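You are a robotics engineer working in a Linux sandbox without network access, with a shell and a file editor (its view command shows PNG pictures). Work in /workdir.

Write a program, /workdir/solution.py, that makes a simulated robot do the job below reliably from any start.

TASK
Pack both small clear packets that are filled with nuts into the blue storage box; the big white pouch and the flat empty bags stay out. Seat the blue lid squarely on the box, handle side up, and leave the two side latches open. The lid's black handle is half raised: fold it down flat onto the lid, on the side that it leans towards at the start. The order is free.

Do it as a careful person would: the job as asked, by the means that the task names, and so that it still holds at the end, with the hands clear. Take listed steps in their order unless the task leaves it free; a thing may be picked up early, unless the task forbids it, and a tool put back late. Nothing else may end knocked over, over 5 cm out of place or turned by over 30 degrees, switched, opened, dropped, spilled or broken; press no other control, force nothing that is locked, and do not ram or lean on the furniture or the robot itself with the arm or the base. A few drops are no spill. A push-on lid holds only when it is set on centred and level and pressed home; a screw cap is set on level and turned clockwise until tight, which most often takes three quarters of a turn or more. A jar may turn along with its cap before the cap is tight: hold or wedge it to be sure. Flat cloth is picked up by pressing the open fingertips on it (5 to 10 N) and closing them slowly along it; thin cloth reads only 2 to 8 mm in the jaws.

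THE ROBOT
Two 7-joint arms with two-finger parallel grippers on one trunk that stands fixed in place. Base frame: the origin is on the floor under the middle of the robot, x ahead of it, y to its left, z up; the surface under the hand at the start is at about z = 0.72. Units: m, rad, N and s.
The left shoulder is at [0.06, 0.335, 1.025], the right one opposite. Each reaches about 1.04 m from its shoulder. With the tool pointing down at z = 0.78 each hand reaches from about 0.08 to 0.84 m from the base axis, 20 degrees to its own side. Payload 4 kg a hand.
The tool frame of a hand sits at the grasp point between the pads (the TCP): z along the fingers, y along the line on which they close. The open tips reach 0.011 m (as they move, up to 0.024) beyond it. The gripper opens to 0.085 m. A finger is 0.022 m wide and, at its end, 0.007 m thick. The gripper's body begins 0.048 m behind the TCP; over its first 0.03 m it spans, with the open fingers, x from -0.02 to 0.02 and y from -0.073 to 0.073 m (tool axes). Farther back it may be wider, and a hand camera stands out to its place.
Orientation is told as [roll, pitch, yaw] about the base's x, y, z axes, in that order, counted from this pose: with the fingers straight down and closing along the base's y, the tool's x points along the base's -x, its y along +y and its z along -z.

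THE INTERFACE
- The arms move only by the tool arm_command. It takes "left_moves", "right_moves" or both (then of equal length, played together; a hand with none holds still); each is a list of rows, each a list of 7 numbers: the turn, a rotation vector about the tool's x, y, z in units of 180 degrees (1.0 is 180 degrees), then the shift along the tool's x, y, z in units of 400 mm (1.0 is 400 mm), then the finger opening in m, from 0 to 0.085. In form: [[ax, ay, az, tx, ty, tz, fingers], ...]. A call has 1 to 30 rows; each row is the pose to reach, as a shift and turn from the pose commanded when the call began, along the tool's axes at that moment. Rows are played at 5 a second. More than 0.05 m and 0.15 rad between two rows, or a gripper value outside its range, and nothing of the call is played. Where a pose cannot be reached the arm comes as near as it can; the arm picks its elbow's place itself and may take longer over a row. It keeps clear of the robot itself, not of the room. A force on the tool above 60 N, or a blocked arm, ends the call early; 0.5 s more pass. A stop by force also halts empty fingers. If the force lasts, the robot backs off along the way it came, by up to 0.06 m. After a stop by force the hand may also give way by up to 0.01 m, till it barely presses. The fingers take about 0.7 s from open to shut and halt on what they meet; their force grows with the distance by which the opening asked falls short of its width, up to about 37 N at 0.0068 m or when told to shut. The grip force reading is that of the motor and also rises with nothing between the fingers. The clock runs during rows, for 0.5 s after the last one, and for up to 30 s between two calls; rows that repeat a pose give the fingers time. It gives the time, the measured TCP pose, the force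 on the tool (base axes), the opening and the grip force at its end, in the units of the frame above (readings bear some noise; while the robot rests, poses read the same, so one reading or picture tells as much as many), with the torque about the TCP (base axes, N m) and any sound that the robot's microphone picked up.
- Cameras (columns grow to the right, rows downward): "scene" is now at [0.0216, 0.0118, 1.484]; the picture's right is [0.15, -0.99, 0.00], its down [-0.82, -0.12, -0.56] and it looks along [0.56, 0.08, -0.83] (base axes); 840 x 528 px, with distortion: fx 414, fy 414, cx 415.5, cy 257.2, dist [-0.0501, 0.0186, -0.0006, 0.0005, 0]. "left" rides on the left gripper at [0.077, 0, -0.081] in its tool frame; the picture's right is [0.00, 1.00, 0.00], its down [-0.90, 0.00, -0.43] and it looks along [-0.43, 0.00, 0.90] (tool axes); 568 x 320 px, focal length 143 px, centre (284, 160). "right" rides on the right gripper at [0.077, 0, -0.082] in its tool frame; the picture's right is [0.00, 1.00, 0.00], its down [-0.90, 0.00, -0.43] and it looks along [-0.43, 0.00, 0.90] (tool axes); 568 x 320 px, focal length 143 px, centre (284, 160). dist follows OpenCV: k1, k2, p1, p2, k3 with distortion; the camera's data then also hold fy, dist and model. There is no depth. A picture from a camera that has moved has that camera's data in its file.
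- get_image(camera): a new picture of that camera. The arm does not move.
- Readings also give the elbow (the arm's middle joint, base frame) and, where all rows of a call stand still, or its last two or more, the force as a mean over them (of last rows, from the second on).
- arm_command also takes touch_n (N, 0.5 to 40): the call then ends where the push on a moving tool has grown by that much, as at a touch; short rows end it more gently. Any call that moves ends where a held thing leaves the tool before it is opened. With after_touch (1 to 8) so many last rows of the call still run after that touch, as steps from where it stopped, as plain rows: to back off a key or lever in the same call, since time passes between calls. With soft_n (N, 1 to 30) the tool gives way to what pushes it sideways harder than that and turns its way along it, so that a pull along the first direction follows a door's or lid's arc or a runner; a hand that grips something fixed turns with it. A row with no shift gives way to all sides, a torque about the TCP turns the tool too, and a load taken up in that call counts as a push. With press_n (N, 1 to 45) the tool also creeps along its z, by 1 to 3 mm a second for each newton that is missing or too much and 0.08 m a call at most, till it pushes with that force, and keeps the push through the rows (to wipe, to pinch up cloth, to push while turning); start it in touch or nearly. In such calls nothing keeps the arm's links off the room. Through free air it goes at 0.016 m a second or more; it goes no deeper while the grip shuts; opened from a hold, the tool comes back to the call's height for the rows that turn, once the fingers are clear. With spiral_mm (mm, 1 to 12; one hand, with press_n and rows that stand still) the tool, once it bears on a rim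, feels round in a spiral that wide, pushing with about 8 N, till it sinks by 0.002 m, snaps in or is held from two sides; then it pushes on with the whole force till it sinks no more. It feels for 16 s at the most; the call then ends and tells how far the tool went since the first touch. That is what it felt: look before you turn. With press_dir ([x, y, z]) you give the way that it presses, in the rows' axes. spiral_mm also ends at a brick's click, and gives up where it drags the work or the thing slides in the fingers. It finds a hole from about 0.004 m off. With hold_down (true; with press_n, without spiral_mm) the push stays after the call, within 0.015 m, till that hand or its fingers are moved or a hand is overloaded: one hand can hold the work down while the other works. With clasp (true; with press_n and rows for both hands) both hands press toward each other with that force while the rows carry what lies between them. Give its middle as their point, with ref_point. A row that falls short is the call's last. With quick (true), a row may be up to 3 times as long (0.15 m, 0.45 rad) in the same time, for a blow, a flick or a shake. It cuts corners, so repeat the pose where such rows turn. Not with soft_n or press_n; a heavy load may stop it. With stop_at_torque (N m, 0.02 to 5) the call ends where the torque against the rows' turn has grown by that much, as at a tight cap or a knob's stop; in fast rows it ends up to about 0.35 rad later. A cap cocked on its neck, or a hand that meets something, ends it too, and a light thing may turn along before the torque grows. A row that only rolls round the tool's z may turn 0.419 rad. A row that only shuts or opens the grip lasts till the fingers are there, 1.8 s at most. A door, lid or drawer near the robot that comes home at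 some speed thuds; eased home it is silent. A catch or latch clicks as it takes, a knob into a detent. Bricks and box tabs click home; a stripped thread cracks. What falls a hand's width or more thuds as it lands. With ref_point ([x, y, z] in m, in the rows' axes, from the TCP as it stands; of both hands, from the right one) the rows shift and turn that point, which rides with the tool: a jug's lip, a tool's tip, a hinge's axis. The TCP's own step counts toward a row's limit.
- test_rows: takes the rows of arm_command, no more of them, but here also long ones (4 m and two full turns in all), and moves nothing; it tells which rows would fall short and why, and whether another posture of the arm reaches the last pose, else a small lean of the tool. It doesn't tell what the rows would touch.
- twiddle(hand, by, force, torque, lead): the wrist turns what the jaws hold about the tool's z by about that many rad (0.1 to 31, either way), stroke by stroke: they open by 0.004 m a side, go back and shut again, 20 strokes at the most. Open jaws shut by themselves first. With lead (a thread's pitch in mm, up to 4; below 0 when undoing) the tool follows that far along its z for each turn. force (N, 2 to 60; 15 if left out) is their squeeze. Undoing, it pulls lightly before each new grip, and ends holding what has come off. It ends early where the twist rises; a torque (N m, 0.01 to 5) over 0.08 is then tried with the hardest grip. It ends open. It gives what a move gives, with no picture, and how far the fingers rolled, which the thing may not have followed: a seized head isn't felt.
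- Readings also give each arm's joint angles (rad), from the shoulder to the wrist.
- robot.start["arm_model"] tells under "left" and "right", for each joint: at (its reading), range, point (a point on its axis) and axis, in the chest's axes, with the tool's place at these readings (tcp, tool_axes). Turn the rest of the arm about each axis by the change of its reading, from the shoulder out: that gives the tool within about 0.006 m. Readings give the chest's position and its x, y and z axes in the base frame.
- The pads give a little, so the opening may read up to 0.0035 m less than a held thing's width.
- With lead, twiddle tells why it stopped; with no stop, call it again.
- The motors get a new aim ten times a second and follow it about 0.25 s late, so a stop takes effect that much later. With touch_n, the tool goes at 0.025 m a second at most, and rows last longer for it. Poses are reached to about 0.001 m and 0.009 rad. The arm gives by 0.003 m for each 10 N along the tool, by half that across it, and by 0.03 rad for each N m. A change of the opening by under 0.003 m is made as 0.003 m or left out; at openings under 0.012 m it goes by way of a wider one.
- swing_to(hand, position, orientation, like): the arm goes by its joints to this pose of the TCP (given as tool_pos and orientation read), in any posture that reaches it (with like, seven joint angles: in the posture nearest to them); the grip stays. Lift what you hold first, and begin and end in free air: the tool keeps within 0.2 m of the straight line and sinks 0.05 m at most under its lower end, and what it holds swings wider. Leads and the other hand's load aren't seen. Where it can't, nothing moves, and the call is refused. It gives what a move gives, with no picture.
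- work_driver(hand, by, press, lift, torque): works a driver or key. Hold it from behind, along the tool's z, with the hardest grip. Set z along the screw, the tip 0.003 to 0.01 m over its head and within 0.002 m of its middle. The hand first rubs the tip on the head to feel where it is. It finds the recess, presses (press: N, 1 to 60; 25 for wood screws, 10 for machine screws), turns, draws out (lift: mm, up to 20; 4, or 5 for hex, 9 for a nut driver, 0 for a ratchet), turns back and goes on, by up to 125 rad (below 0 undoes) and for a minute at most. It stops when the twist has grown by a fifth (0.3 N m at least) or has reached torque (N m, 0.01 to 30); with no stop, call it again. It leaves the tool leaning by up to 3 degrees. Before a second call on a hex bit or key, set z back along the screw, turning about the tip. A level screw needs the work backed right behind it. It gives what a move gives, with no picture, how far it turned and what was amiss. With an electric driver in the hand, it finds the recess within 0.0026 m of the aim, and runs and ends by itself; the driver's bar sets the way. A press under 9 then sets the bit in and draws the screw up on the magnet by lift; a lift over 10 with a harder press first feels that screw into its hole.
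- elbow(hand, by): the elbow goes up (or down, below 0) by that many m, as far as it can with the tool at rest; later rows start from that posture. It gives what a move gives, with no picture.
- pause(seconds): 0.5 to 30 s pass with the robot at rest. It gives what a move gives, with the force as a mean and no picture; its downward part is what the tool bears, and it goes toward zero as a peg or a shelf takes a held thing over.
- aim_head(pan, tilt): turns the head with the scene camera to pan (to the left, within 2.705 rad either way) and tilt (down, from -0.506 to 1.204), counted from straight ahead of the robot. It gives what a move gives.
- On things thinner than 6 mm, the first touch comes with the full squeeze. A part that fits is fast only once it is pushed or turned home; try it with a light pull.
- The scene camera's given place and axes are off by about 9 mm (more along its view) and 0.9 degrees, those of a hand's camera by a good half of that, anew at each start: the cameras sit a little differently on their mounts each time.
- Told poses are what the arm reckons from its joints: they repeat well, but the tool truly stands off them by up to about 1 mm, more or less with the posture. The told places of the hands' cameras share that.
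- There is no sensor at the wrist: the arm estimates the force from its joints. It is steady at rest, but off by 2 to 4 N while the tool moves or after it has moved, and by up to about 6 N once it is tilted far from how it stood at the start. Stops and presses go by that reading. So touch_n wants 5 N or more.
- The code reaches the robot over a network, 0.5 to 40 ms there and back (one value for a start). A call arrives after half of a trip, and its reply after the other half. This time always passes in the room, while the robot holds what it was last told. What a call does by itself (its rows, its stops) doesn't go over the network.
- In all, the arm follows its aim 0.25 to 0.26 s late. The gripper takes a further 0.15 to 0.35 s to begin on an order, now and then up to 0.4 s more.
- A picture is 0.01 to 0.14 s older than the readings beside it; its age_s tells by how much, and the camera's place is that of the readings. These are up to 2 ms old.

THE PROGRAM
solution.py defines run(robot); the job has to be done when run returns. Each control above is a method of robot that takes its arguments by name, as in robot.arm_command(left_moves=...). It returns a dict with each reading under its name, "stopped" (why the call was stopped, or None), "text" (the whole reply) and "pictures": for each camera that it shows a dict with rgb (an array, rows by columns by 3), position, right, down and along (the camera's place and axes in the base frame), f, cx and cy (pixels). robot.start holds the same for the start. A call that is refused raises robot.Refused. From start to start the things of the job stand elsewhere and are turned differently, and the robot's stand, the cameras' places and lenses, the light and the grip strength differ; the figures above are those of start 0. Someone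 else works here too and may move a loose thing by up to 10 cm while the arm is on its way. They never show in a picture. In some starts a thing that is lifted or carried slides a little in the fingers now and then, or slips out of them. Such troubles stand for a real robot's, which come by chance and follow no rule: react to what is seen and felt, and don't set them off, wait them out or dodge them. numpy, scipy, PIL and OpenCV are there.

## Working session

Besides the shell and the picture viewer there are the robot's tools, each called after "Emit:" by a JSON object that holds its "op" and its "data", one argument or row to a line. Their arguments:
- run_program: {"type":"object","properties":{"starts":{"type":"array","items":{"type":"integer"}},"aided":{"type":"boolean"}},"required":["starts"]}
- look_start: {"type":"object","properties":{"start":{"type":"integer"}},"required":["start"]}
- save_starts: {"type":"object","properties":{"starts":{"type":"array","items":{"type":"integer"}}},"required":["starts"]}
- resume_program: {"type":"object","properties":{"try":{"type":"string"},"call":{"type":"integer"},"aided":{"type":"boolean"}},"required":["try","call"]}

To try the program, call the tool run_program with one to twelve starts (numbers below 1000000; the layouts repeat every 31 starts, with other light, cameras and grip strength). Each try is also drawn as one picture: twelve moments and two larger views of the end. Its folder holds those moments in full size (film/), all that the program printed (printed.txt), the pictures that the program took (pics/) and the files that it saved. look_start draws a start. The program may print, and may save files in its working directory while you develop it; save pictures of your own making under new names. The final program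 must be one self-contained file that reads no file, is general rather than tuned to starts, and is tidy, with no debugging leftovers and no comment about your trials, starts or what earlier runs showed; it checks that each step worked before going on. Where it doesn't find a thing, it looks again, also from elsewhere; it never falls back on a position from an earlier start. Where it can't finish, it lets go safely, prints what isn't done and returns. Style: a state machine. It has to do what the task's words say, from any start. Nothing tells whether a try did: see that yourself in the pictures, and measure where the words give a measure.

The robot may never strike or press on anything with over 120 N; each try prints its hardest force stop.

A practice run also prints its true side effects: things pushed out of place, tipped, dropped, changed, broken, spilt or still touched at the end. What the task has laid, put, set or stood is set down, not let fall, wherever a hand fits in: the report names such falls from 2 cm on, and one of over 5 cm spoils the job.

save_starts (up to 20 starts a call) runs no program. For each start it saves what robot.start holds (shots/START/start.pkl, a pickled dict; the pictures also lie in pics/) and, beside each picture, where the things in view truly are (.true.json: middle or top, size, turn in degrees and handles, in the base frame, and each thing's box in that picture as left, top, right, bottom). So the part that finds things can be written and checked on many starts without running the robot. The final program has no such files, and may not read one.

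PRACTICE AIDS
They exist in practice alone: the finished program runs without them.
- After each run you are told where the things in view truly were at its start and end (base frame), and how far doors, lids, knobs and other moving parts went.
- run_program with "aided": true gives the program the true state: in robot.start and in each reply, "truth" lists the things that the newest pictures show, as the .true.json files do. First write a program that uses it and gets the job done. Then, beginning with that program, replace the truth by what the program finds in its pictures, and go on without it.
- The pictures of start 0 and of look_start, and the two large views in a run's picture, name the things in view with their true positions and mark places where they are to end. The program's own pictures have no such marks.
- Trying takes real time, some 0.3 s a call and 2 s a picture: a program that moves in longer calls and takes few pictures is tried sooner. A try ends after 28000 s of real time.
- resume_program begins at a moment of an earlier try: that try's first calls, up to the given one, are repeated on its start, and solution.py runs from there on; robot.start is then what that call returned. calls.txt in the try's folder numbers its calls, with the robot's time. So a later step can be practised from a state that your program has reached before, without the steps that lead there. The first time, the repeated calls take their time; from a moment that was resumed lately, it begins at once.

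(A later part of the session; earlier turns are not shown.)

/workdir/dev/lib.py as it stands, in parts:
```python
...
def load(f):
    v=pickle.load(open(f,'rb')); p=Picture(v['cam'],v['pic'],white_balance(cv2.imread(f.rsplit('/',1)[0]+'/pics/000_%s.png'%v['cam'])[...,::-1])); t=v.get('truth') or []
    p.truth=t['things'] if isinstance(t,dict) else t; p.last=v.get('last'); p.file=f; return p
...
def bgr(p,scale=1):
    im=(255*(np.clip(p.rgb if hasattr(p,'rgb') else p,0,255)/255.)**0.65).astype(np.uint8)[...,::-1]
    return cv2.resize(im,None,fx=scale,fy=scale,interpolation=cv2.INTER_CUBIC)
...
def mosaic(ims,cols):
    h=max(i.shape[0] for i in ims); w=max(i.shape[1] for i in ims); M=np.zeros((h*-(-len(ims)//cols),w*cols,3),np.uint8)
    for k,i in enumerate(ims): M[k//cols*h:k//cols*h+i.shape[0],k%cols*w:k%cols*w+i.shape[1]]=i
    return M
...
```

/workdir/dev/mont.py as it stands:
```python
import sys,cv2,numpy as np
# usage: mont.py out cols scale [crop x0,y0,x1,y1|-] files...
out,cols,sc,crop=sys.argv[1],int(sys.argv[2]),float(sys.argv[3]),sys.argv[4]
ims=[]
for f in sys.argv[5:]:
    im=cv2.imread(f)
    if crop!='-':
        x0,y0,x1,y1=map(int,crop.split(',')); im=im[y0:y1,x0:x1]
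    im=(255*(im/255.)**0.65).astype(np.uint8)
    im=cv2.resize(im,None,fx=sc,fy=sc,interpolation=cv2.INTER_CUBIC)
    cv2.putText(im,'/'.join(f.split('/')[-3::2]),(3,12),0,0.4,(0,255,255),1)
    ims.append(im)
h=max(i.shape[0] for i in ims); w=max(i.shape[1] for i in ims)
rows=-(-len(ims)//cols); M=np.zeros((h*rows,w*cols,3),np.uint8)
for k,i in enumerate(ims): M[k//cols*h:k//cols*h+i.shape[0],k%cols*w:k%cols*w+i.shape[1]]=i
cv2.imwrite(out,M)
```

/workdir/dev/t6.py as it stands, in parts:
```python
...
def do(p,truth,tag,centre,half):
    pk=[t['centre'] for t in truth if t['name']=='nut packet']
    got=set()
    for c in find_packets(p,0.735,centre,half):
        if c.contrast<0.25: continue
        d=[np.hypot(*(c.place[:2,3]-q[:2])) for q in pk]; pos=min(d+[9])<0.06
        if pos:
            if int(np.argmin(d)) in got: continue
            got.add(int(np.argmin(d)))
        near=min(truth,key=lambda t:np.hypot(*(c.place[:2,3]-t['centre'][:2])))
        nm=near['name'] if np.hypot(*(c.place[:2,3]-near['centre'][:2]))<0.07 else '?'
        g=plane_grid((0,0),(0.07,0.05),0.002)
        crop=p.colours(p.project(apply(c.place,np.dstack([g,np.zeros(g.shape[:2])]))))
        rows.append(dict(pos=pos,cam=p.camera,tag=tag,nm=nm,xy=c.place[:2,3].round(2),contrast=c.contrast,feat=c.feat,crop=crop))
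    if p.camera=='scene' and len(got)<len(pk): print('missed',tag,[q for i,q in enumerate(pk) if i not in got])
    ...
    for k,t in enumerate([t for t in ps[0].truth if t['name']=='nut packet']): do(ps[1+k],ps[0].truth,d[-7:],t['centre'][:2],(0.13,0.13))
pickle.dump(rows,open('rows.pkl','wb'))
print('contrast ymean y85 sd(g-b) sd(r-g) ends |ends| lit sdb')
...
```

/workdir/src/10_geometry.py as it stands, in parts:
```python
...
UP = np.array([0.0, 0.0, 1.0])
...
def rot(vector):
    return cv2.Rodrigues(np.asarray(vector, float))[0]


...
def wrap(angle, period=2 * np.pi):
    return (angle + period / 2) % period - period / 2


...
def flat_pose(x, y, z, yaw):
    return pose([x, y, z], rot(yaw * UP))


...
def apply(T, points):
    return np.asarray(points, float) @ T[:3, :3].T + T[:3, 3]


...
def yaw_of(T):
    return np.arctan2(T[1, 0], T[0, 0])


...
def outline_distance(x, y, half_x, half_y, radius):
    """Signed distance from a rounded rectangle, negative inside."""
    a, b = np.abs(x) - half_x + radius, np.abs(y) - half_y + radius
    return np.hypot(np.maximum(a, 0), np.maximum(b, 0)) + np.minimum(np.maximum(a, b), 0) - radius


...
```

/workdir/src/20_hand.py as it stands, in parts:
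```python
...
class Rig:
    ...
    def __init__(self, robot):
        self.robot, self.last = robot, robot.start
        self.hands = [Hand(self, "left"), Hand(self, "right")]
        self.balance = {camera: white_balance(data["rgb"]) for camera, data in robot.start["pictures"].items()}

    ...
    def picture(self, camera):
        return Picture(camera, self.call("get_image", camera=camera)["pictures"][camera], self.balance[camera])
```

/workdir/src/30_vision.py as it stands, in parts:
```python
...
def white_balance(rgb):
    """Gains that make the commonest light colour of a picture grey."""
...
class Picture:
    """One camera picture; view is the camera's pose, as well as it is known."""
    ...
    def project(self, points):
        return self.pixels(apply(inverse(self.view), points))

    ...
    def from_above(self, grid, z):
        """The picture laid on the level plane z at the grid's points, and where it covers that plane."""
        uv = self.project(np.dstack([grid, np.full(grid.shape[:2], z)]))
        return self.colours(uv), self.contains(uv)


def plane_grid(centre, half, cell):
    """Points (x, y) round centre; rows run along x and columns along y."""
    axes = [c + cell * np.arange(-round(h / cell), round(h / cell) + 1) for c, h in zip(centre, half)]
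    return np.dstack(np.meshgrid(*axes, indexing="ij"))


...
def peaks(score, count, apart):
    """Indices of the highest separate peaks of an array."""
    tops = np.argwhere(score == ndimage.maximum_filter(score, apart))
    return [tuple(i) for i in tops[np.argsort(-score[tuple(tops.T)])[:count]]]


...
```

```bash
cd /workdir/dev && cat > t7.py <<'E'
from lib import *
rows=pickle.load(open('rows.pkl','rb'))
ims=[]
for r in rows:
    ym,y85,sgb,srg,e,ae,lit,sb=r['feat']
    if (not r['pos'] and ym>0.04 and sgb>0.022 and lit>0.8 and ae<0.2 and r['contrast']>0.45) or (r['pos'] and r['cam']!='scene'):
        print(len(ims),r['pos'],r['cam'],r['tag'],r['nm'],r['xy'],'%.2f'%r['contrast'],np.round(r['feat'],3))
        im=bgr(r['crop'],2); cv2.putText(im,str(len(ims)),(2,12),0,0.4,(0,255,255) if r['pos'] else (0,0,255),1); ims.append(im)
cv2.imwrite('/workdir/pics/pk2.png',mosaic(ims,12))
E
python t7.py
```

```text
0 False scene 0 ? [0.77 0.35] 0.66 [0.054 0.134 0.049 0.01  0.067 0.067 0.993 0.207]
1 False scene 0 ? [ 0.64 -0.44] 0.57 [0.068 0.185 0.085 0.091 0.006 0.015 1.    0.253]
2 False scene 1 ? [0.61 0.34] 0.65 [0.088 0.12  0.023 0.023 0.121 0.121 0.942 0.264]
3 False scene 1 ? [0.76 0.32] 0.65 [0.05  0.138 0.053 0.011 0.061 0.061 0.973 0.194]
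4 False scene 1 ? [ 0.64 -0.46] 0.56 [ 0.067  0.189  0.095  0.075 -0.027  0.036  1.     0.261]
5 False scene 1 ? [0.93 0.41] 0.55 [0.042 0.198 0.103 0.095 0.013 0.064 0.866 0.216]
6 False scene 2 ? [0.83 0.38] 0.62 [0.061 0.151 0.057 0.007 0.059 0.059 0.991 0.203]
7 False scene 2 ? [ 0.69 -0.4 ] 0.58 [ 0.054  0.18   0.097  0.079 -0.031  0.035  1.     0.24 ]
8 False scene 2 ? [0.67 0.39] 0.57 [0.093 0.121 0.023 0.015 0.124 0.124 0.958 0.217]
9 False scene 2 ? [0.73 0.37] 0.53 [0.1   0.13  0.027 0.01  0.123 0.123 0.922 0.204]
10 False scene 3 ? [0.82 0.33] 0.67 [0.058 0.163 0.068 0.014 0.076 0.076 0.934 0.252]
11 False scene 3 ? [0.74 0.33] 0.58 [0.106 0.135 0.027 0.013 0.073 0.073 0.958 0.156]
12 False scene 3 ? [0.65 0.36] 0.58 [0.1   0.138 0.028 0.031 0.126 0.126 0.911 0.287]
13 False scene 3 ? [0.71 0.31] 0.57 [0.1   0.139 0.034 0.013 0.116 0.116 0.85  0.272]
14 False scene 3 ? [ 0.69 -0.44] 0.57 [ 0.042  0.162  0.089  0.08  -0.04   0.043  1.     0.262]
15 False scene 3 ? [0.81 0.38] 0.55 [0.101 0.137 0.039 0.009 0.119 0.119 0.886 0.202]
16 False scene 4 ? [0.8  0.33] 0.69 [0.046 0.118 0.046 0.007 0.055 0.055 0.964 0.187]
17 False scene 5 ? [ 0.68 -0.43] 0.65 [0.095 0.191 0.079 0.088 0.036 0.039 0.925 0.33 ]
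18 False scene 5 ? [0.85 0.4 ] 0.63 [0.056 0.133 0.052 0.013 0.062 0.062 0.991 0.193]
19 False scene 5 ? [ 0.68 -0.37] 0.62 [0.055 0.159 0.084 0.079 0.02  0.024 0.963 0.25 ]
20 False scene 5 ? [0.68 0.4 ] 0.57 [0.091 0.126 0.025 0.022 0.12  0.12  0.847 0.324]
21 False scene 5 ? [0.77 0.39] 0.51 [0.085 0.111 0.025 0.008 0.078 0.078 0.994 0.143]
22 False scene 6 ? [0.77 0.32] 0.61 [0.049 0.123 0.047 0.011 0.078 0.078 0.957 0.218]
23 False scene 6 ? [ 0.6  -0.47] 0.57 [0.08  0.186 0.082 0.087 0.008 0.015 0.935 0.298]
24 False scene 6 ? [ 0.63 -0.46] 0.56 [ 0.053  0.183  0.088  0.072 -0.015  0.015  1.     0.242]
25 False scene 7 ? [0.7  0.26] 0.75 [0.088 0.117 0.035 0.005 0.04  0.04  0.911 0.212]
26 False scene 7 ? [0.69 0.34] 0.61 [0.09  0.107 0.026 0.005 0.091 0.091 0.935 0.152]
27 False scene 8 ? [ 0.64 -0.45] 0.57 [ 0.059  0.18   0.091  0.072 -0.025  0.032  1.     0.235]
28 False scene 9 ? [0.76 0.36] 0.68 [0.073 0.146 0.053 0.007 0.07  0.07  0.999 0.214]
29 False scene 9 bowl [0.61 0.36] 0.59 [0.107 0.139 0.024 0.018 0.125 0.125 0.976 0.253]
30 False scene 9 ? [ 0.63 -0.44] 0.57 [ 0.071  0.189  0.089  0.088 -0.015  0.021  1.     0.244]
31 False scene 10 ? [0.68 0.45] 0.62 [0.059 0.101 0.051 0.007 0.086 0.086 1.    0.059]
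32 False scene 10 ? [ 0.67 -0.45] 0.57 [ 0.062  0.177  0.086  0.07  -0.009  0.02   1.     0.248]
33 False scene 11 ? [0.81 0.33] 0.70 [0.054 0.159 0.084 0.02  0.042 0.074 0.996 0.209]
34 False scene 11 ? [0.66 0.35] 0.58 [0.088 0.116 0.023 0.016 0.121 0.121 0.952 0.224]
35 False scene 11 ? [ 0.68 -0.45] 0.56 [ 0.043  0.16   0.087  0.072 -0.035  0.039  1.     0.244]
36 False scene 11 ? [0.71 0.32] 0.56 [0.088 0.13  0.035 0.007 0.097 0.097 0.843 0.259]
37 False scene 11 ? [0.74 0.33] 0.55 [0.096 0.123 0.022 0.006 0.074 0.074 0.996 0.14 ]
38 False scene 12 ? [0.78 0.29] 0.70 [0.057 0.136 0.051 0.008 0.053 0.064 0.983 0.188]
39 False scene 12 spoon [0.68 0.26] 0.56 [0.095 0.124 0.025 0.006 0.115 0.115 0.909 0.226]
40 False scene 13 left box latch [0.73 0.41] 0.64 [0.045 0.136 0.085 0.025 0.032 0.039 0.968 0.158]
41 False scene 13 spoon [0.67 0.42] 0.58 [0.091 0.117 0.024 0.009 0.064 0.064 0.988 0.14 ]
42 False scene 13 spoon [0.6  0.41] 0.56 [0.085 0.122 0.03  0.022 0.138 0.138 0.851 0.32 ]
43 False scene 13 bowl [0.58 0.45] 0.56 [0.084 0.117 0.026 0.02  0.122 0.122 0.857 0.262]
44 False scene 14 left box latch [0.76 0.38] 0.67 [0.049 0.136 0.081 0.024 0.038 0.053 1.    0.204]
45 False scene 14 ? [ 0.63 -0.43] 0.56 [0.081 0.191 0.087 0.089 0.001 0.018 0.933 0.281]
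46 False scene 14 spoon [0.66 0.36] 0.56 [0.074 0.108 0.028 0.01  0.101 0.101 0.837 0.271]
47 False scene 15 ? [0.81 0.31] 0.67 [0.044 0.112 0.043 0.008 0.053 0.053 0.99  0.147]
48 False scene 17 ? [0.75 0.32] 0.84 [0.069 0.121 0.044 0.013 0.037 0.037 0.872 0.263]
49 False scene 17 ? [ 0.66 -0.45] 0.57 [ 0.063  0.184  0.094  0.077 -0.016  0.02   1.     0.241]
50 False scene 18 left box latch [0.79 0.27] 0.68 [0.051 0.141 0.067 0.013 0.033 0.046 0.981 0.217]
51 False scene 18 spoon [0.69 0.25] 0.58 [0.087 0.114 0.026 0.006 0.102 0.102 0.908 0.22 ]
52 False scene 18 ? [0.98 0.36] 0.57 [ 0.044  0.187  0.099  0.094 -0.006  0.05   0.886  0.16 ]
53 False scene 19 ? [0.63 0.38] 0.57 [0.077 0.108 0.028 0.009 0.095 0.095 0.835 0.239]
54 False scene 19 ? [ 0.61 -0.39] 0.57 [ 0.056  0.191  0.098  0.077 -0.014  0.021  1.     0.245]
55 False scene 20 ? [0.69 0.26] 0.73 [0.091 0.116 0.027 0.007 0.079 0.079 0.939 0.201]
56 False scene 20 ? [0.71 0.34] 0.58 [0.09  0.108 0.027 0.004 0.09  0.09  0.901 0.177]
57 False scene 21 ? [0.8  0.34] 0.65 [0.063 0.147 0.055 0.014 0.068 0.068 0.989 0.18 ]
58 False scene 21 ? [0.63 0.34] 0.64 [0.089 0.125 0.028 0.025 0.139 0.139 0.886 0.306]
59 False scene 21 ? [0.68 0.32] 0.57 [0.091 0.122 0.029 0.013 0.111 0.111 0.876 0.233]
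60 False scene 21 kitchen scale tare button [ 0.64 -0.46] 0.56 [ 0.056  0.17   0.088  0.085 -0.03   0.042  1.     0.26 ]
61 False scene 22 ? [0.77 0.32] 0.63 [0.042 0.08  0.049 0.013 0.136 0.136 0.876 0.271]
62 False scene 22 bowl [0.62 0.35] 0.62 [0.094 0.122 0.024 0.019 0.137 0.137 0.949 0.27 ]
63 False scene 22 ? [ 0.65 -0.46] 0.56 [ 0.052  0.165  0.087  0.07  -0.018  0.032  1.     0.255]
64 False scene 22 ? [0.78 0.4 ] 0.50 [0.046 0.227 0.107 0.021 0.103 0.129 0.88  0.279]
65 False scene 23 ? [0.8  0.32] 0.65 [0.057 0.128 0.047 0.012 0.06  0.06  0.979 0.206]
66 False scene 24 left box latch [0.78 0.32] 0.66 [0.048 0.138 0.064 0.01  0.039 0.044 0.961 0.212]
67 False scene 24 spoon [0.68 0.31] 0.57 [0.082 0.109 0.024 0.008 0.097 0.097 0.899 0.199]
68 False scene 24 ? [ 0.66 -0.46] 0.54 [ 0.061  0.182  0.089  0.082 -0.028  0.03   1.     0.247]
69 False scene 26 ? [0.84 0.29] 0.66 [0.049 0.122 0.046 0.01  0.041 0.041 0.968 0.184]
70 False scene 27 ? [ 0.65 -0.4 ] 0.61 [0.043 0.157 0.076 0.069 0.01  0.02  0.947 0.262]
71 False scene 27 ? [ 0.65 -0.45] 0.57 [ 0.089  0.19   0.078  0.087 -0.006  0.018  0.911  0.324]
72 False scene 28 ? [0.7  0.32] 0.63 [0.103 0.136 0.031 0.01  0.085 0.085 0.965 0.2  ]
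73 False scene 28 ? [0.65 0.36] 0.58 [0.091 0.119 0.023 0.019 0.122 0.122 0.907 0.263]
74 False scene 29 ? [0.78 0.33] 0.70 [0.049 0.136 0.059 0.01  0.035 0.069 0.993 0.154]
75 False scene 29 ? [0.67 0.31] 0.61 [0.088 0.115 0.024 0.008 0.101 0.101 0.897 0.196]
76 False scene 30 ? [0.79 0.3 ] 0.67 [0.047 0.11  0.043 0.009 0.032 0.046 0.988 0.16 ]
77 False scene 30 ? [ 0.63 -0.46] 0.67 [0.04  0.164 0.083 0.08  0.008 0.011 0.966 0.239]
78 False scene _start1 ? [0.76 0.34] 0.63 [0.059 0.143 0.056 0.013 0.073 0.073 0.988 0.225]
79 False scene _start1 kitchen scale tare button [ 0.64 -0.46] 0.56 [ 0.069  0.211  0.104  0.087 -0.008  0.019  1.     0.252]
80 False scene _start1 ? [ 0.99 -0.04] 0.55 [ 0.05   0.221  0.224  0.135 -0.135  0.167  0.961  0.281]
81 False scene _start1 spoon [0.66 0.31] 0.52 [0.089 0.117 0.023 0.01  0.116 0.116 0.935 0.209]
82 True left _start1 nut packet [0.6  0.13] 0.77 [0.105 0.182 0.068 0.07  0.036 0.036 1.    0.125]
83 False left _start1 nut packet [0.56 0.19] 0.46 [0.045 0.057 0.046 0.039 0.192 0.192 1.    0.202]
84 True left _start1 nut packet [ 0.39 -0.02] 0.97 [0.067 0.113 0.042 0.05  0.047 0.047 1.    0.112]
85 False left _start1 ? [ 0.29 -0.05] 0.54 [0.059 0.094 0.033 0.046 0.166 0.166 0.984 0.235]
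86 False scene start13 kitchen scale tare button [ 0.6  -0.38] 0.60 [ 0.081  0.189  0.084  0.098 -0.006  0.026  0.912  0.317]
87 True left start13 nut packet [0.48 0.14] 0.97 [0.082 0.142 0.058 0.07  0.04  0.04  1.    0.091]
88 True left start13 nut packet [0.61 0.24] 0.75 [0.108 0.19  0.074 0.074 0.022 0.022 1.    0.11 ]
89 True left start13 nut packet [0.47 0.14] 0.86 [0.064 0.113 0.048 0.056 0.035 0.035 1.    0.152]
90 True left start13 nut packet [0.6  0.25] 0.68 [0.082 0.146 0.061 0.06  0.023 0.023 1.    0.082]
91 False scene start17 ? [0.79 0.34] 0.63 [0.05  0.126 0.048 0.008 0.075 0.075 0.99  0.213]
92 False scene start17 ? [ 0.66 -0.45] 0.56 [ 0.057  0.177  0.09   0.071 -0.014  0.022  1.     0.236]
93 True left start17 nut packet [0.59 0.14] 0.65 [0.104 0.183 0.07  0.066 0.099 0.099 0.996 0.132]
94 True left start17 nut packet [0.47 0.19] 0.61 [0.057 0.139 0.077 0.149 0.44  0.44  0.571 0.373]
95 True left start17 nut packet [0.42 0.24] 0.80 [0.079 0.131 0.051 0.059 0.052 0.052 1.    0.158]
96 True left start17 nut packet [0.56 0.13] 0.66 [0.084 0.166 0.089 0.143 0.389 0.389 0.86  0.414]
97 False scene start29 ? [0.77 0.33] 0.67 [0.057 0.147 0.069 0.014 0.053 0.081 1.    0.211]
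98 False scene start29 spoon [0.68 0.31] 0.55 [0.088 0.117 0.026 0.007 0.102 0.102 0.913 0.225]
99 True left start29 nut packet [0.65 0.13] 0.67 [ 0.005  0.09   0.086  0.047 -0.072  0.336  0.846  0.222]
100 True left start29 nut packet [0.34 0.25] 0.82 [0.077 0.131 0.053 0.06  0.051 0.051 1.    0.132]
101 False scene _start4 ? [0.8  0.32] 0.64 [0.064 0.147 0.057 0.011 0.088 0.088 0.981 0.23 ]
102 False scene _start4 kitchen scale tare button [ 0.69 -0.45] 0.55 [ 0.062  0.196  0.098  0.072 -0.015  0.025  1.     0.241]
103 True left _start4 nut packet [0.64 0.13] 0.68 [0.116 0.204 0.077 0.073 0.103 0.103 1.    0.129]
104 True left _start4 nut packet [ 0.31 -0.06] 0.97 [0.072 0.116 0.045 0.053 0.062 0.062 1.    0.109]
105 False scene _start5 ? [0.7  0.38] 0.65 [0.09  0.128 0.028 0.017 0.116 0.116 0.852 0.293]
106 False scene _start5 ? [ 0.67 -0.38] 0.65 [0.058 0.184 0.088 0.089 0.028 0.035 0.953 0.279]
107 False scene _start5 kitchen scale tare button [ 0.67 -0.43] 0.63 [0.104 0.21  0.086 0.097 0.003 0.014 0.899 0.345]
108 False scene _start5 ? [0.84 0.39] 0.62 [0.063 0.136 0.051 0.014 0.09  0.09  0.993 0.229]
109 True left _start5 nut packet [0.65 0.18] 0.79 [0.117 0.198 0.073 0.074 0.036 0.036 1.    0.132]
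110 True left _start5 nut packet [ 0.43 -0.  ] 0.87 [0.081 0.131 0.05  0.054 0.054 0.054 1.    0.156]
```

View /workdir/pics/pk2.png

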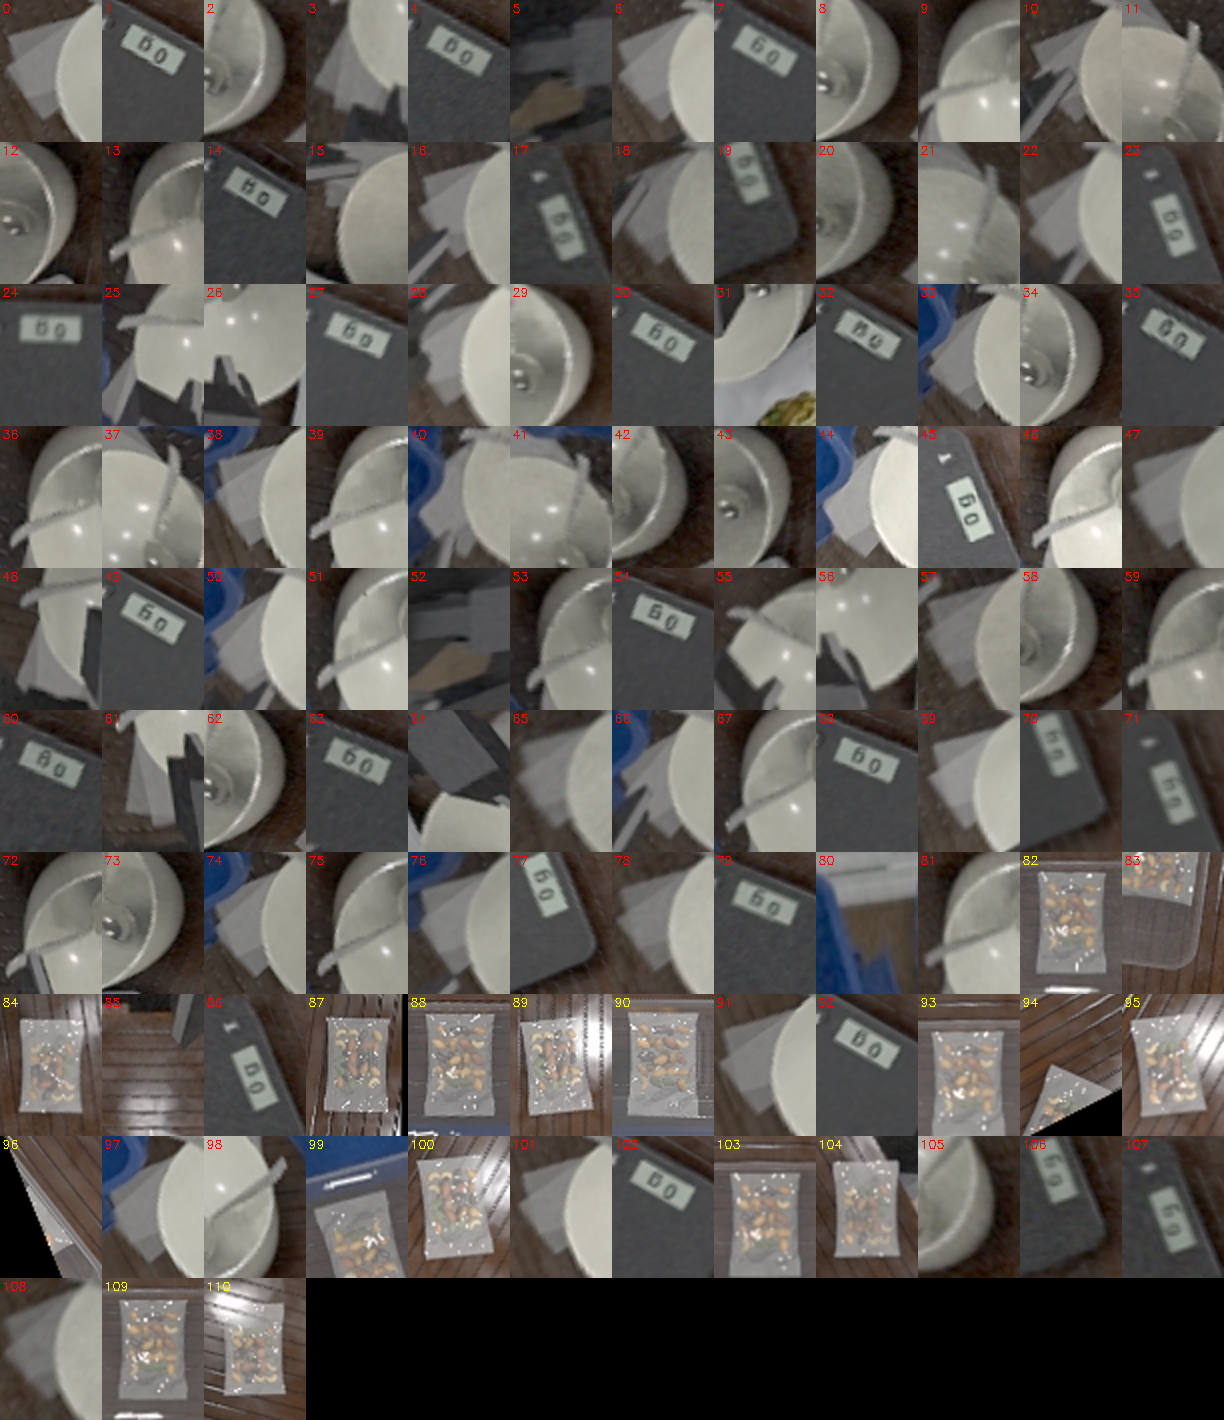

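```bash
cd /workdir/dev && cat > t8.py <<'E'
from lib import *
def nutmap(c,cell):
    c=cv2.GaussianBlur(c,(0,0),0.0015/cell)
    r,g,b=c[...,0],c[...,1],c[...,2]
    n=int(0.03/cell)|1
    film=cv2.morphologyEx(cv2.morphologyEx(c.min(-1),cv2.MORPH_OPEN,np.ones((int(0.008/cell)|1,)*2)),cv2.MORPH_CLOSE,np.ones((n,n)))+10
    y=cv2.morphologyEx(g-b,cv2.MORPH_TOPHAT,np.ones((int(0.06/cell)|1,)*2))/film
    w=(r-g)/film
    return np.clip((y-0.05)/0.08,0,1)*np.clip((w-0.02)/0.04,0,1)*np.clip((0.45-(r-b)/(r+5))/0.08,0,1)
ims=[]
for d in sorted(glob.glob('/workdir/runs/007_*')):
    ps=[load(f) for f in sorted(glob.glob(d+'/v*.pkl'))]
    for k,t in enumerate([t for t in ps[0].truth if t['name']=='nut packet']):
      for p in (ps[0],ps[1+k]):
        c,_=p.from_above(plane_grid(t['centre'][:2],(0.13,0.13),0.002),0.738)
        m=nutmap(c,0.002)
        ims+= [bgr(c,1.5),bgr(np.dstack([m*255]*3),1.5)]
cv2.imwrite('/workdir/pics/pk2.png',mosaic(ims,8))
E
python t8.py
```

```text
(no output)
```

View /workdir/pics/pk2.png

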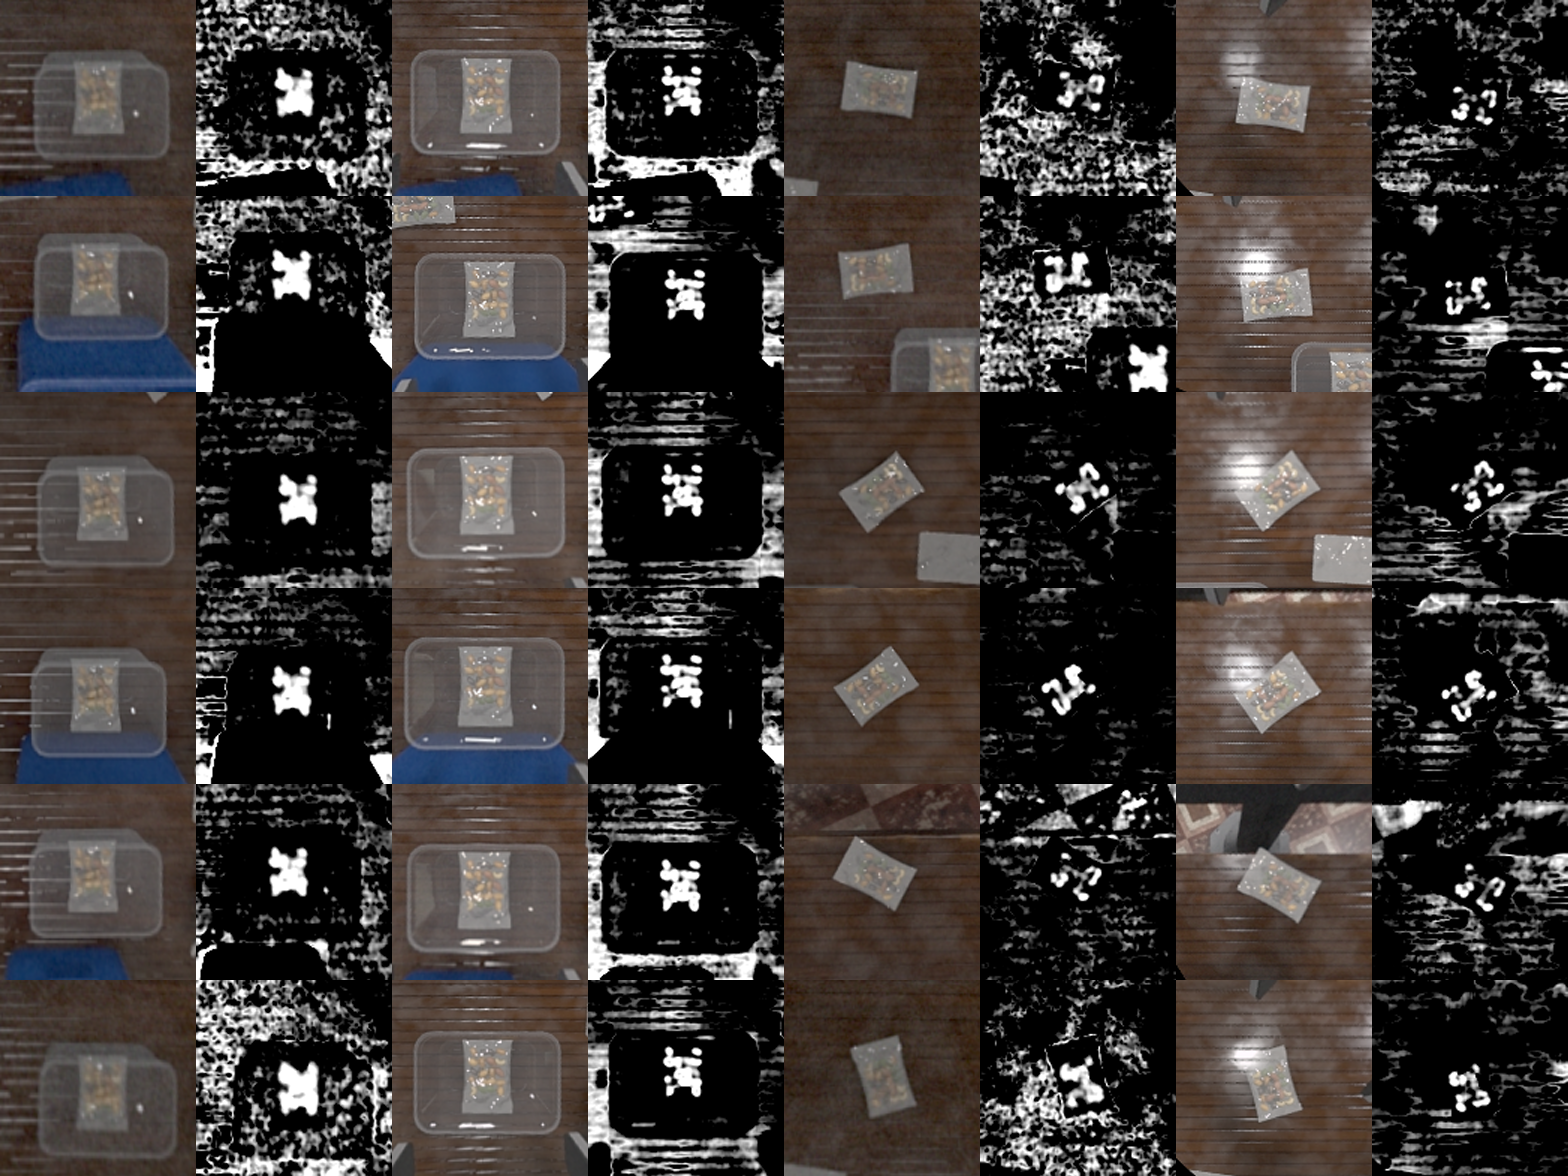

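```bash
cd /workdir && cat > src/40_packets.py <<'E'
PACKET_HALF = np.array([0.0475, 0.0325, 0.01])    # a packet's x runs along its length
Packet = namedtuple("Packet", "place score")


def ramp(value, low, high):
    return np.clip((value - low) / (high - low), 0, 1)


def nuts_and_film(colours, cell, dark):
    """Per pixel, 0 to 1: is it a nut behind film, is it bare film.  dark is the table's level."""
    r, g, b = np.moveaxis(cv2.GaussianBlur(colours, (0, 0), 0.0015 / cell), -1, 0)
    pale = ramp(np.minimum(g, b) / dark, 1.5, 2.0)
    yellow = cv2.morphologyEx(np.maximum(g - b, 0), cv2.MORPH_TOPHAT, np.ones((round(0.06 / cell) | 1,) * 2))
    nuts = ramp(yellow / (b + 10), 0.05, 0.12) * ramp((r - g) / (b + 10), 0.02, 0.06)
    return pale * nuts, pale * ramp(np.abs(r - b) / (b + 10), 0.2, 0.12)


def find_packets(picture, z, centre, half, cell=0.002):
    """Packets near the level z, best first: pale patches of a packet's size with nuts in their middle."""
    grid = plane_grid(centre, np.add(half, 0.08), cell)
    colours, covered = picture.from_above(grid, z)
    if not covered.any():
        return []
    darkest = cv2.medianBlur(colours, 3).min(-1)
    nuts, film = nuts_and_film(colours, cell, np.percentile(darkest[covered], 30) + 3)
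    pale = np.log(darkest + 10)
    patch = plane_grid((0, 0), (0.06, 0.06), cell)
    yaws = np.arange(0, np.pi, np.pi / 24)
    score = np.zeros((len(yaws), *pale.shape), np.float32)

    def mean(image, inside, outside=None):
        kernel = inside / inside.sum() - (0 if outside is None else outside / outside.sum())
        return cv2.filter2D(image, -1, kernel.astype(np.float32))

    for k, yaw in enumerate(yaws):
        local = patch @ rot(yaw * UP)[:2, :2]
        for axis, sign in itertools.product((0, 1), (-1, 1)):
            out = sign * local[..., axis] - PACKET_HALF[axis] + 0.002
            beside = np.abs(local[..., 1 - axis]) < PACKET_HALF[1 - axis] - 0.003
            step = mean(pale, beside & (out < 0) & (out > -0.012), beside & (out > 0) & (out < 0.007))
            score[k] += np.tanh(step / 0.3) / 4
        depth = -outline_distance(local[..., 0], local[..., 1], *PACKET_HALF[:2], 0.0)
        filled = mean(nuts, depth > 0.01, (depth < 0.003) & (depth > -0.008))
        score[k] *= np.tanh(np.maximum(filled, 0) / 0.15) * ramp(mean(film, depth > 0), 0.05, 0.25)
    score[:, np.any(np.abs(grid - centre) > half, axis=-1) | ~covered] = 0
    best = score.max(0)
    return [Packet(flat_pose(*grid[i, j], z, yaws[np.argmax(score[:, i, j])]), best[i, j])
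            for i, j in peaks(best, 4, round(0.08 / cell)) if best[i, j] > 0.05]


E
cd dev && cat > t6.py <<'E'
from lib import *
import json
rows=[]
def do(p,truth,tag,centre,half):
    pk=[t for t in truth if t['name']=='nut packet']
    got=set()
    for c in find_packets(p,0.737,centre,half):
        d=[np.hypot(*(c.place[:2,3]-q['centre'][:2])) for q in pk]; pos=min(d+[9])<0.06
        e=None
        if pos:
            k=int(np.argmin(d))
            if k in got: print('dup',tag,c.score); continue
            got.add(k); e=[*(1000*(c.place[:2,3]-pk[k]['centre'][:2])),np.degrees(wrap(yaw_of(c.place)-np.radians(pk[k]['yaw']+90),np.pi))]
        g=plane_grid((0,0),(0.07,0.05),0.002)
        crop=p.colours(p.project(apply(c.place,np.dstack([g,np.zeros(g.shape[:2])]))))
        rows.append(dict(pos=pos,cam=p.camera,tag=tag,xy=c.place[:2,3].round(2),score=c.score,crop=crop,e=e))
    if p.camera=='scene' and len(got)<len(pk): print('missed',tag,[q for i,q in enumerate(pk) if i not in got])
for s in range(31):
    st=pickle.load(open(f'/workdir/shots/{s}/start.pkl','rb')); d=st['pictures']['scene']
    do(Picture('scene',d,white_balance(d['rgb'])),json.load(open(f'/workdir/shots/{s}/pics/000_scene.true.json'))['things'],s,(0.62,0.03),(0.4,0.5))
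for d in sorted(glob.glob('/workdir/runs/007_*')):
    ps=[load(f) for f in sorted(glob.glob(d+'/v*.pkl'))]
    do(ps[0],ps[0].truth,d[-7:],(0.62,0.03),(0.4,0.5))
    for k,t in enumerate([t for t in ps[0].truth if t['name']=='nut packet']): do(ps[1+k],ps[0].truth,d[-7:],t['centre'][:2],(0.13,0.13))
for cam in ('scene','left'):
  for pos in (1,0):
    v=np.sort([r['score'] for r in rows if r['pos']==pos and r['cam']==cam]); print(cam,pos,len(v),v[:6].round(2),v[-6:].round(2))
for r in rows:
    if r['pos'] and r['cam']=='left': print(r['tag'],r['xy'],'%.2f'%r['score'],np.round(r['e'],1))
print('scene yaw err',np.abs([r['e'][2] for r in rows if r['pos'] and r['cam']=='scene']).max())
ims=[]
for r in sorted(rows,key=lambda r:-r['score']):
    im=bgr(r['crop'],2); cv2.putText(im,'%.2f'%r['score'],(2,12),0,0.4,(0,255,255) if r['pos'] else (0,0,255),1); ims.append(im)
cv2.imwrite('/workdir/pics/pk2.png',mosaic(ims[:112],16))
E
time python t6.py
```

```text
scene 1 74 [0.71 0.72 0.72 0.73 0.74 0.76] [0.99 0.99 0.99 0.99 0.99 0.99]
scene 0 74 [0.09 0.13 0.13 0.13 0.14 0.17] [0.65 0.65 0.65 0.66 0.67 0.67]
left 1 16 [0.12 0.24 0.63 0.66 0.66 0.68] [0.84 0.86 0.9  0.92 0.94 0.96]
left 0 10 [0.06 0.08 0.09 0.1  0.1  0.12] [0.1  0.12 0.16 0.25 0.32 0.74]
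_start1 [0.6  0.13] 0.76 [-2. -6.  0.]
_start1 [ 0.39 -0.02] 0.92 [ 8.  -2.   0.5]
start13 [0.48 0.14] 0.96 [4.  3.  1.5]
start13 [0.61 0.24] 0.72 [ 8. -2.  0.]
start13 [0.48 0.14] 0.86 [2.  2.  1.5]
start13 [0.6  0.25] 0.66 [ 2. 13.  0.]
start17 [0.6  0.14] 0.63 [ 0. -4.  0.]
start17 [0.47 0.23] 0.24 [43.  -7.  77.5]
start17 [0.43 0.24] 0.83 [-2.  2. -5.]
start17 [0.54 0.15] 0.12 [-57.   7.  45.]
start29 [0.59 0.13] 0.66 [-10.   -6.   -7.5]
start29 [0.35 0.25] 0.81 [8.  4.  1.5]
_start4 [0.65 0.13] 0.68 [-4. -8.  0.]
_start4 [ 0.31 -0.06] 0.94 [ 4.  6. -1.]
_start5 [0.65 0.18] 0.84 [-2. -4.  0.]
_start5 [ 0.43 -0.  ] 0.90 [ 6. -2. -1.]
scene yaw err 4.000000000000005
real	0m53.786s
user	0m53.508s
sys	0m0.295s
```

View /workdir/pics/pk2.png

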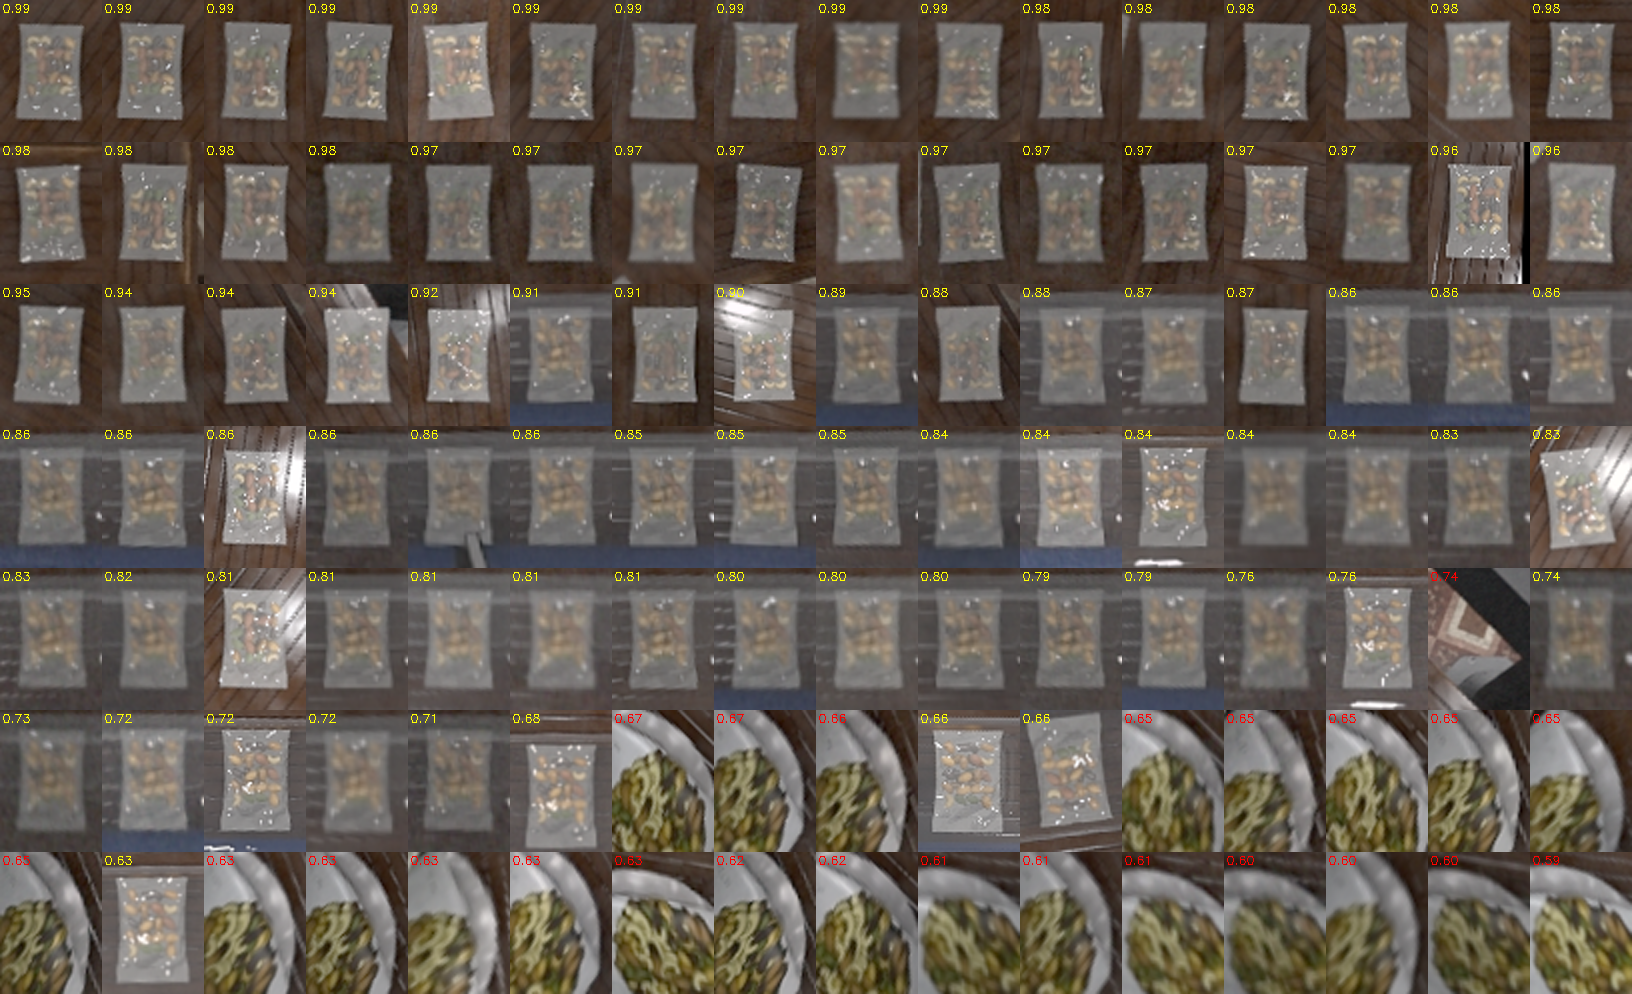

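```bash
cd /workdir && python - <<'E'
s=open('src/40_packets.py').read()
s=s.replace('''    return pale * nuts, pale * ramp(np.abs(r - b) / (b + 10), 0.2, 0.12)''','''    vivid = ramp((g - b) / (b + 10), 0.45, 0.6)    # print, not nuts behind milky film
    return pale * nuts * (1 - vivid) - vivid, pale * ramp(np.abs(r - b) / (b + 10), 0.2, 0.12)''')
s=s.replace('''filled = mean(nuts, depth > 0.01, (depth < 0.003) & (depth > -0.008))''','''filled = mean(nuts, depth > 0.01) - mean(np.abs(nuts), (depth < 0.003) & (depth > -0.008))''')
s=s.replace('''ramp(mean(film, depth > 0), 0.05, 0.25)''','''ramp(mean(film, (depth > 0) & (depth < 0.012)), 0.1, 0.45)''')
open('src/40_packets.py','w').write(s)
E
cd dev; python t6.py; ls ../runs/005_start24/pics ../runs/006_start24/pics ../runs/004_start24/pics | grep png | tr '\n' ' '; cat ../runs/006_start24/pics/001*.json; cat ex4.py; python mont.py ../pics/m.png 4 0.7 - ../runs/006_start24/pics/0*png
```

```text
scene 1 74 [0.71 0.72 0.72 0.73 0.74 0.76] [0.99 0.99 0.99 0.99 0.99 0.99]
scene 0 73 [0.05 0.07 0.07 0.08 0.09 0.09] [0.39 0.4  0.4  0.41 0.44 0.49]
left 1 15 [0.07 0.63 0.66 0.66 0.68 0.72] [0.84 0.86 0.9  0.92 0.94 0.96]
left 0 9 [0.06 0.06 0.08 0.09 0.1  0.1 ] [0.09 0.1  0.1  0.17 0.2  0.34]
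_start1 [0.6  0.13] 0.76 [-2. -6.  0.]
_start1 [ 0.39 -0.02] 0.92 [ 8.  -2.   0.5]
start13 [0.48 0.14] 0.96 [4.  3.  1.5]
start13 [0.61 0.24] 0.72 [ 8. -2.  0.]
start13 [0.48 0.14] 0.86 [2.  2.  1.5]
start13 [0.6  0.25] 0.66 [ 2. 13.  0.]
start17 [0.6  0.14] 0.63 [ 0. -4.  0.]
start17 [0.47 0.24] 0.07 [ 43.    7.  -87.5]
start17 [0.43 0.24] 0.83 [-2.  2. -5.]
start29 [0.59 0.13] 0.66 [-10.   -6.   -7.5]
start29 [0.35 0.25] 0.81 [8.  4.  1.5]
_start4 [0.65 0.13] 0.68 [-4. -8.  0.]
_start4 [ 0.31 -0.06] 0.94 [ 4.  6. -1.]
_start5 [0.65 0.18] 0.84 [-2. -4.  0.]
_start5 [ 0.43 -0.  ] 0.90 [ 6. -2. -1.]
scene yaw err 4.000000000000005
000_left.png 000_right.png 000_scene.png 005_scene.png 009_right.png 011_right.png 013_scene.png 015_scene.png 016_right.png 019_scene.png 021_scene.png 023_left.png 024_right.png 028_scene.png 029_left.png 030_right.png 034_scene.png 035_left.png 039_scene.png 040_left.png 044_scene.png 045_left.png 049_scene.png 050_left.png 054_scene.png 055_left.png 059_scene.png 060_left.png 061_right.png 067_scene.png 068_right.png 069_left.png 000_left.png 000_right.png 000_scene.png 005_left.png 007_left.png 009_left.png 012_left.png 014_left.png 016_left.png 022_left.png 024_left.png 033_left.png 035_scene.png 037_scene.png 038_left.png 040_left.png 043_left.png 045_left.png 049_left.png 053_left.png 058_left.png 060_left.png 065_left.png 000_left.png 000_right.png 000_scene.png 009_left.png 013_left.png 018_left.png 022_left.png 027_left.png 031_left.png 036_left.png 040_left.png 045_left.png 049_left.png 051_left.png 054_left.png 058_left.png 062_left.png def show(b,names=('nut packet','clear tub'),cam='left'):
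    r=b.pic(cam); T=[]
    for t in r['truth']['things'] if isinstance(r['truth'],dict) else r['truth']:
        if t['name'] in names:
            T.append(t); print('    T',t['name'],t['centre'],t.get('top_z',''),t.get('corners',''))
    return T
def run(robot):
    b=Bot(robot); L,R=b.L,b.Rr
    b.call('aim_head',pan=0.0,tilt=0.85)
    R.line([0.45,-0.45,1.0],tool_R(-0.3))
    L.line([0.315,0.118,0.85],tool_R(0),0.085)
    L.line([0.315,0.118,0.744])
    for o in [0.05,0.04,0.032,0.025,0.018,0.012]:
        print('== ',o)
        L.line(L.p,None,o); L.line(L.p+[0,0,0.018]); show(b,('nut packet',)); L.line(L.p-[0,0,0.018])
        if o==0.025:
            L.line(L.p,None,0.085); L.line(L.p+[0,0,0.06]); show(b,()); L.line(L.p-[0,0,0.06])
    L.line(L.p,None,0.085); L.line(L.p+[0,0,0.12]); show(b,())
    print('== tub')
    L.line([0.601,0.139,0.86]); L.line([0.601,0.139,0.78]); L.line([0.601,0.139,0.72],step=0.005,touch_n=6); show(b)
    L.line(L.p+[0,0,0.012]); L.line(L.p,None,0.02); show(b)
    L.line(L.p+[0,0,0.06]); show(b)
    L.line(L.p+[0,0,0.08])
    L.line([0.765,0.139,0.89],tool_R(0,0.2,0)); show(b)
    L.line([0.765,0.139,0.80],tool_R(0,0.05,0))
    L.line([0.765,0.139,0.75],step=0.005,touch_n=6); show(b)
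    L.line(L.p,None,0.07); L.line(L.p+[0,0,0.15],tool_R(0,0.2,0)); show(b)cat: '../runs/006_start24/pics/001*.json': No such file or directory
```

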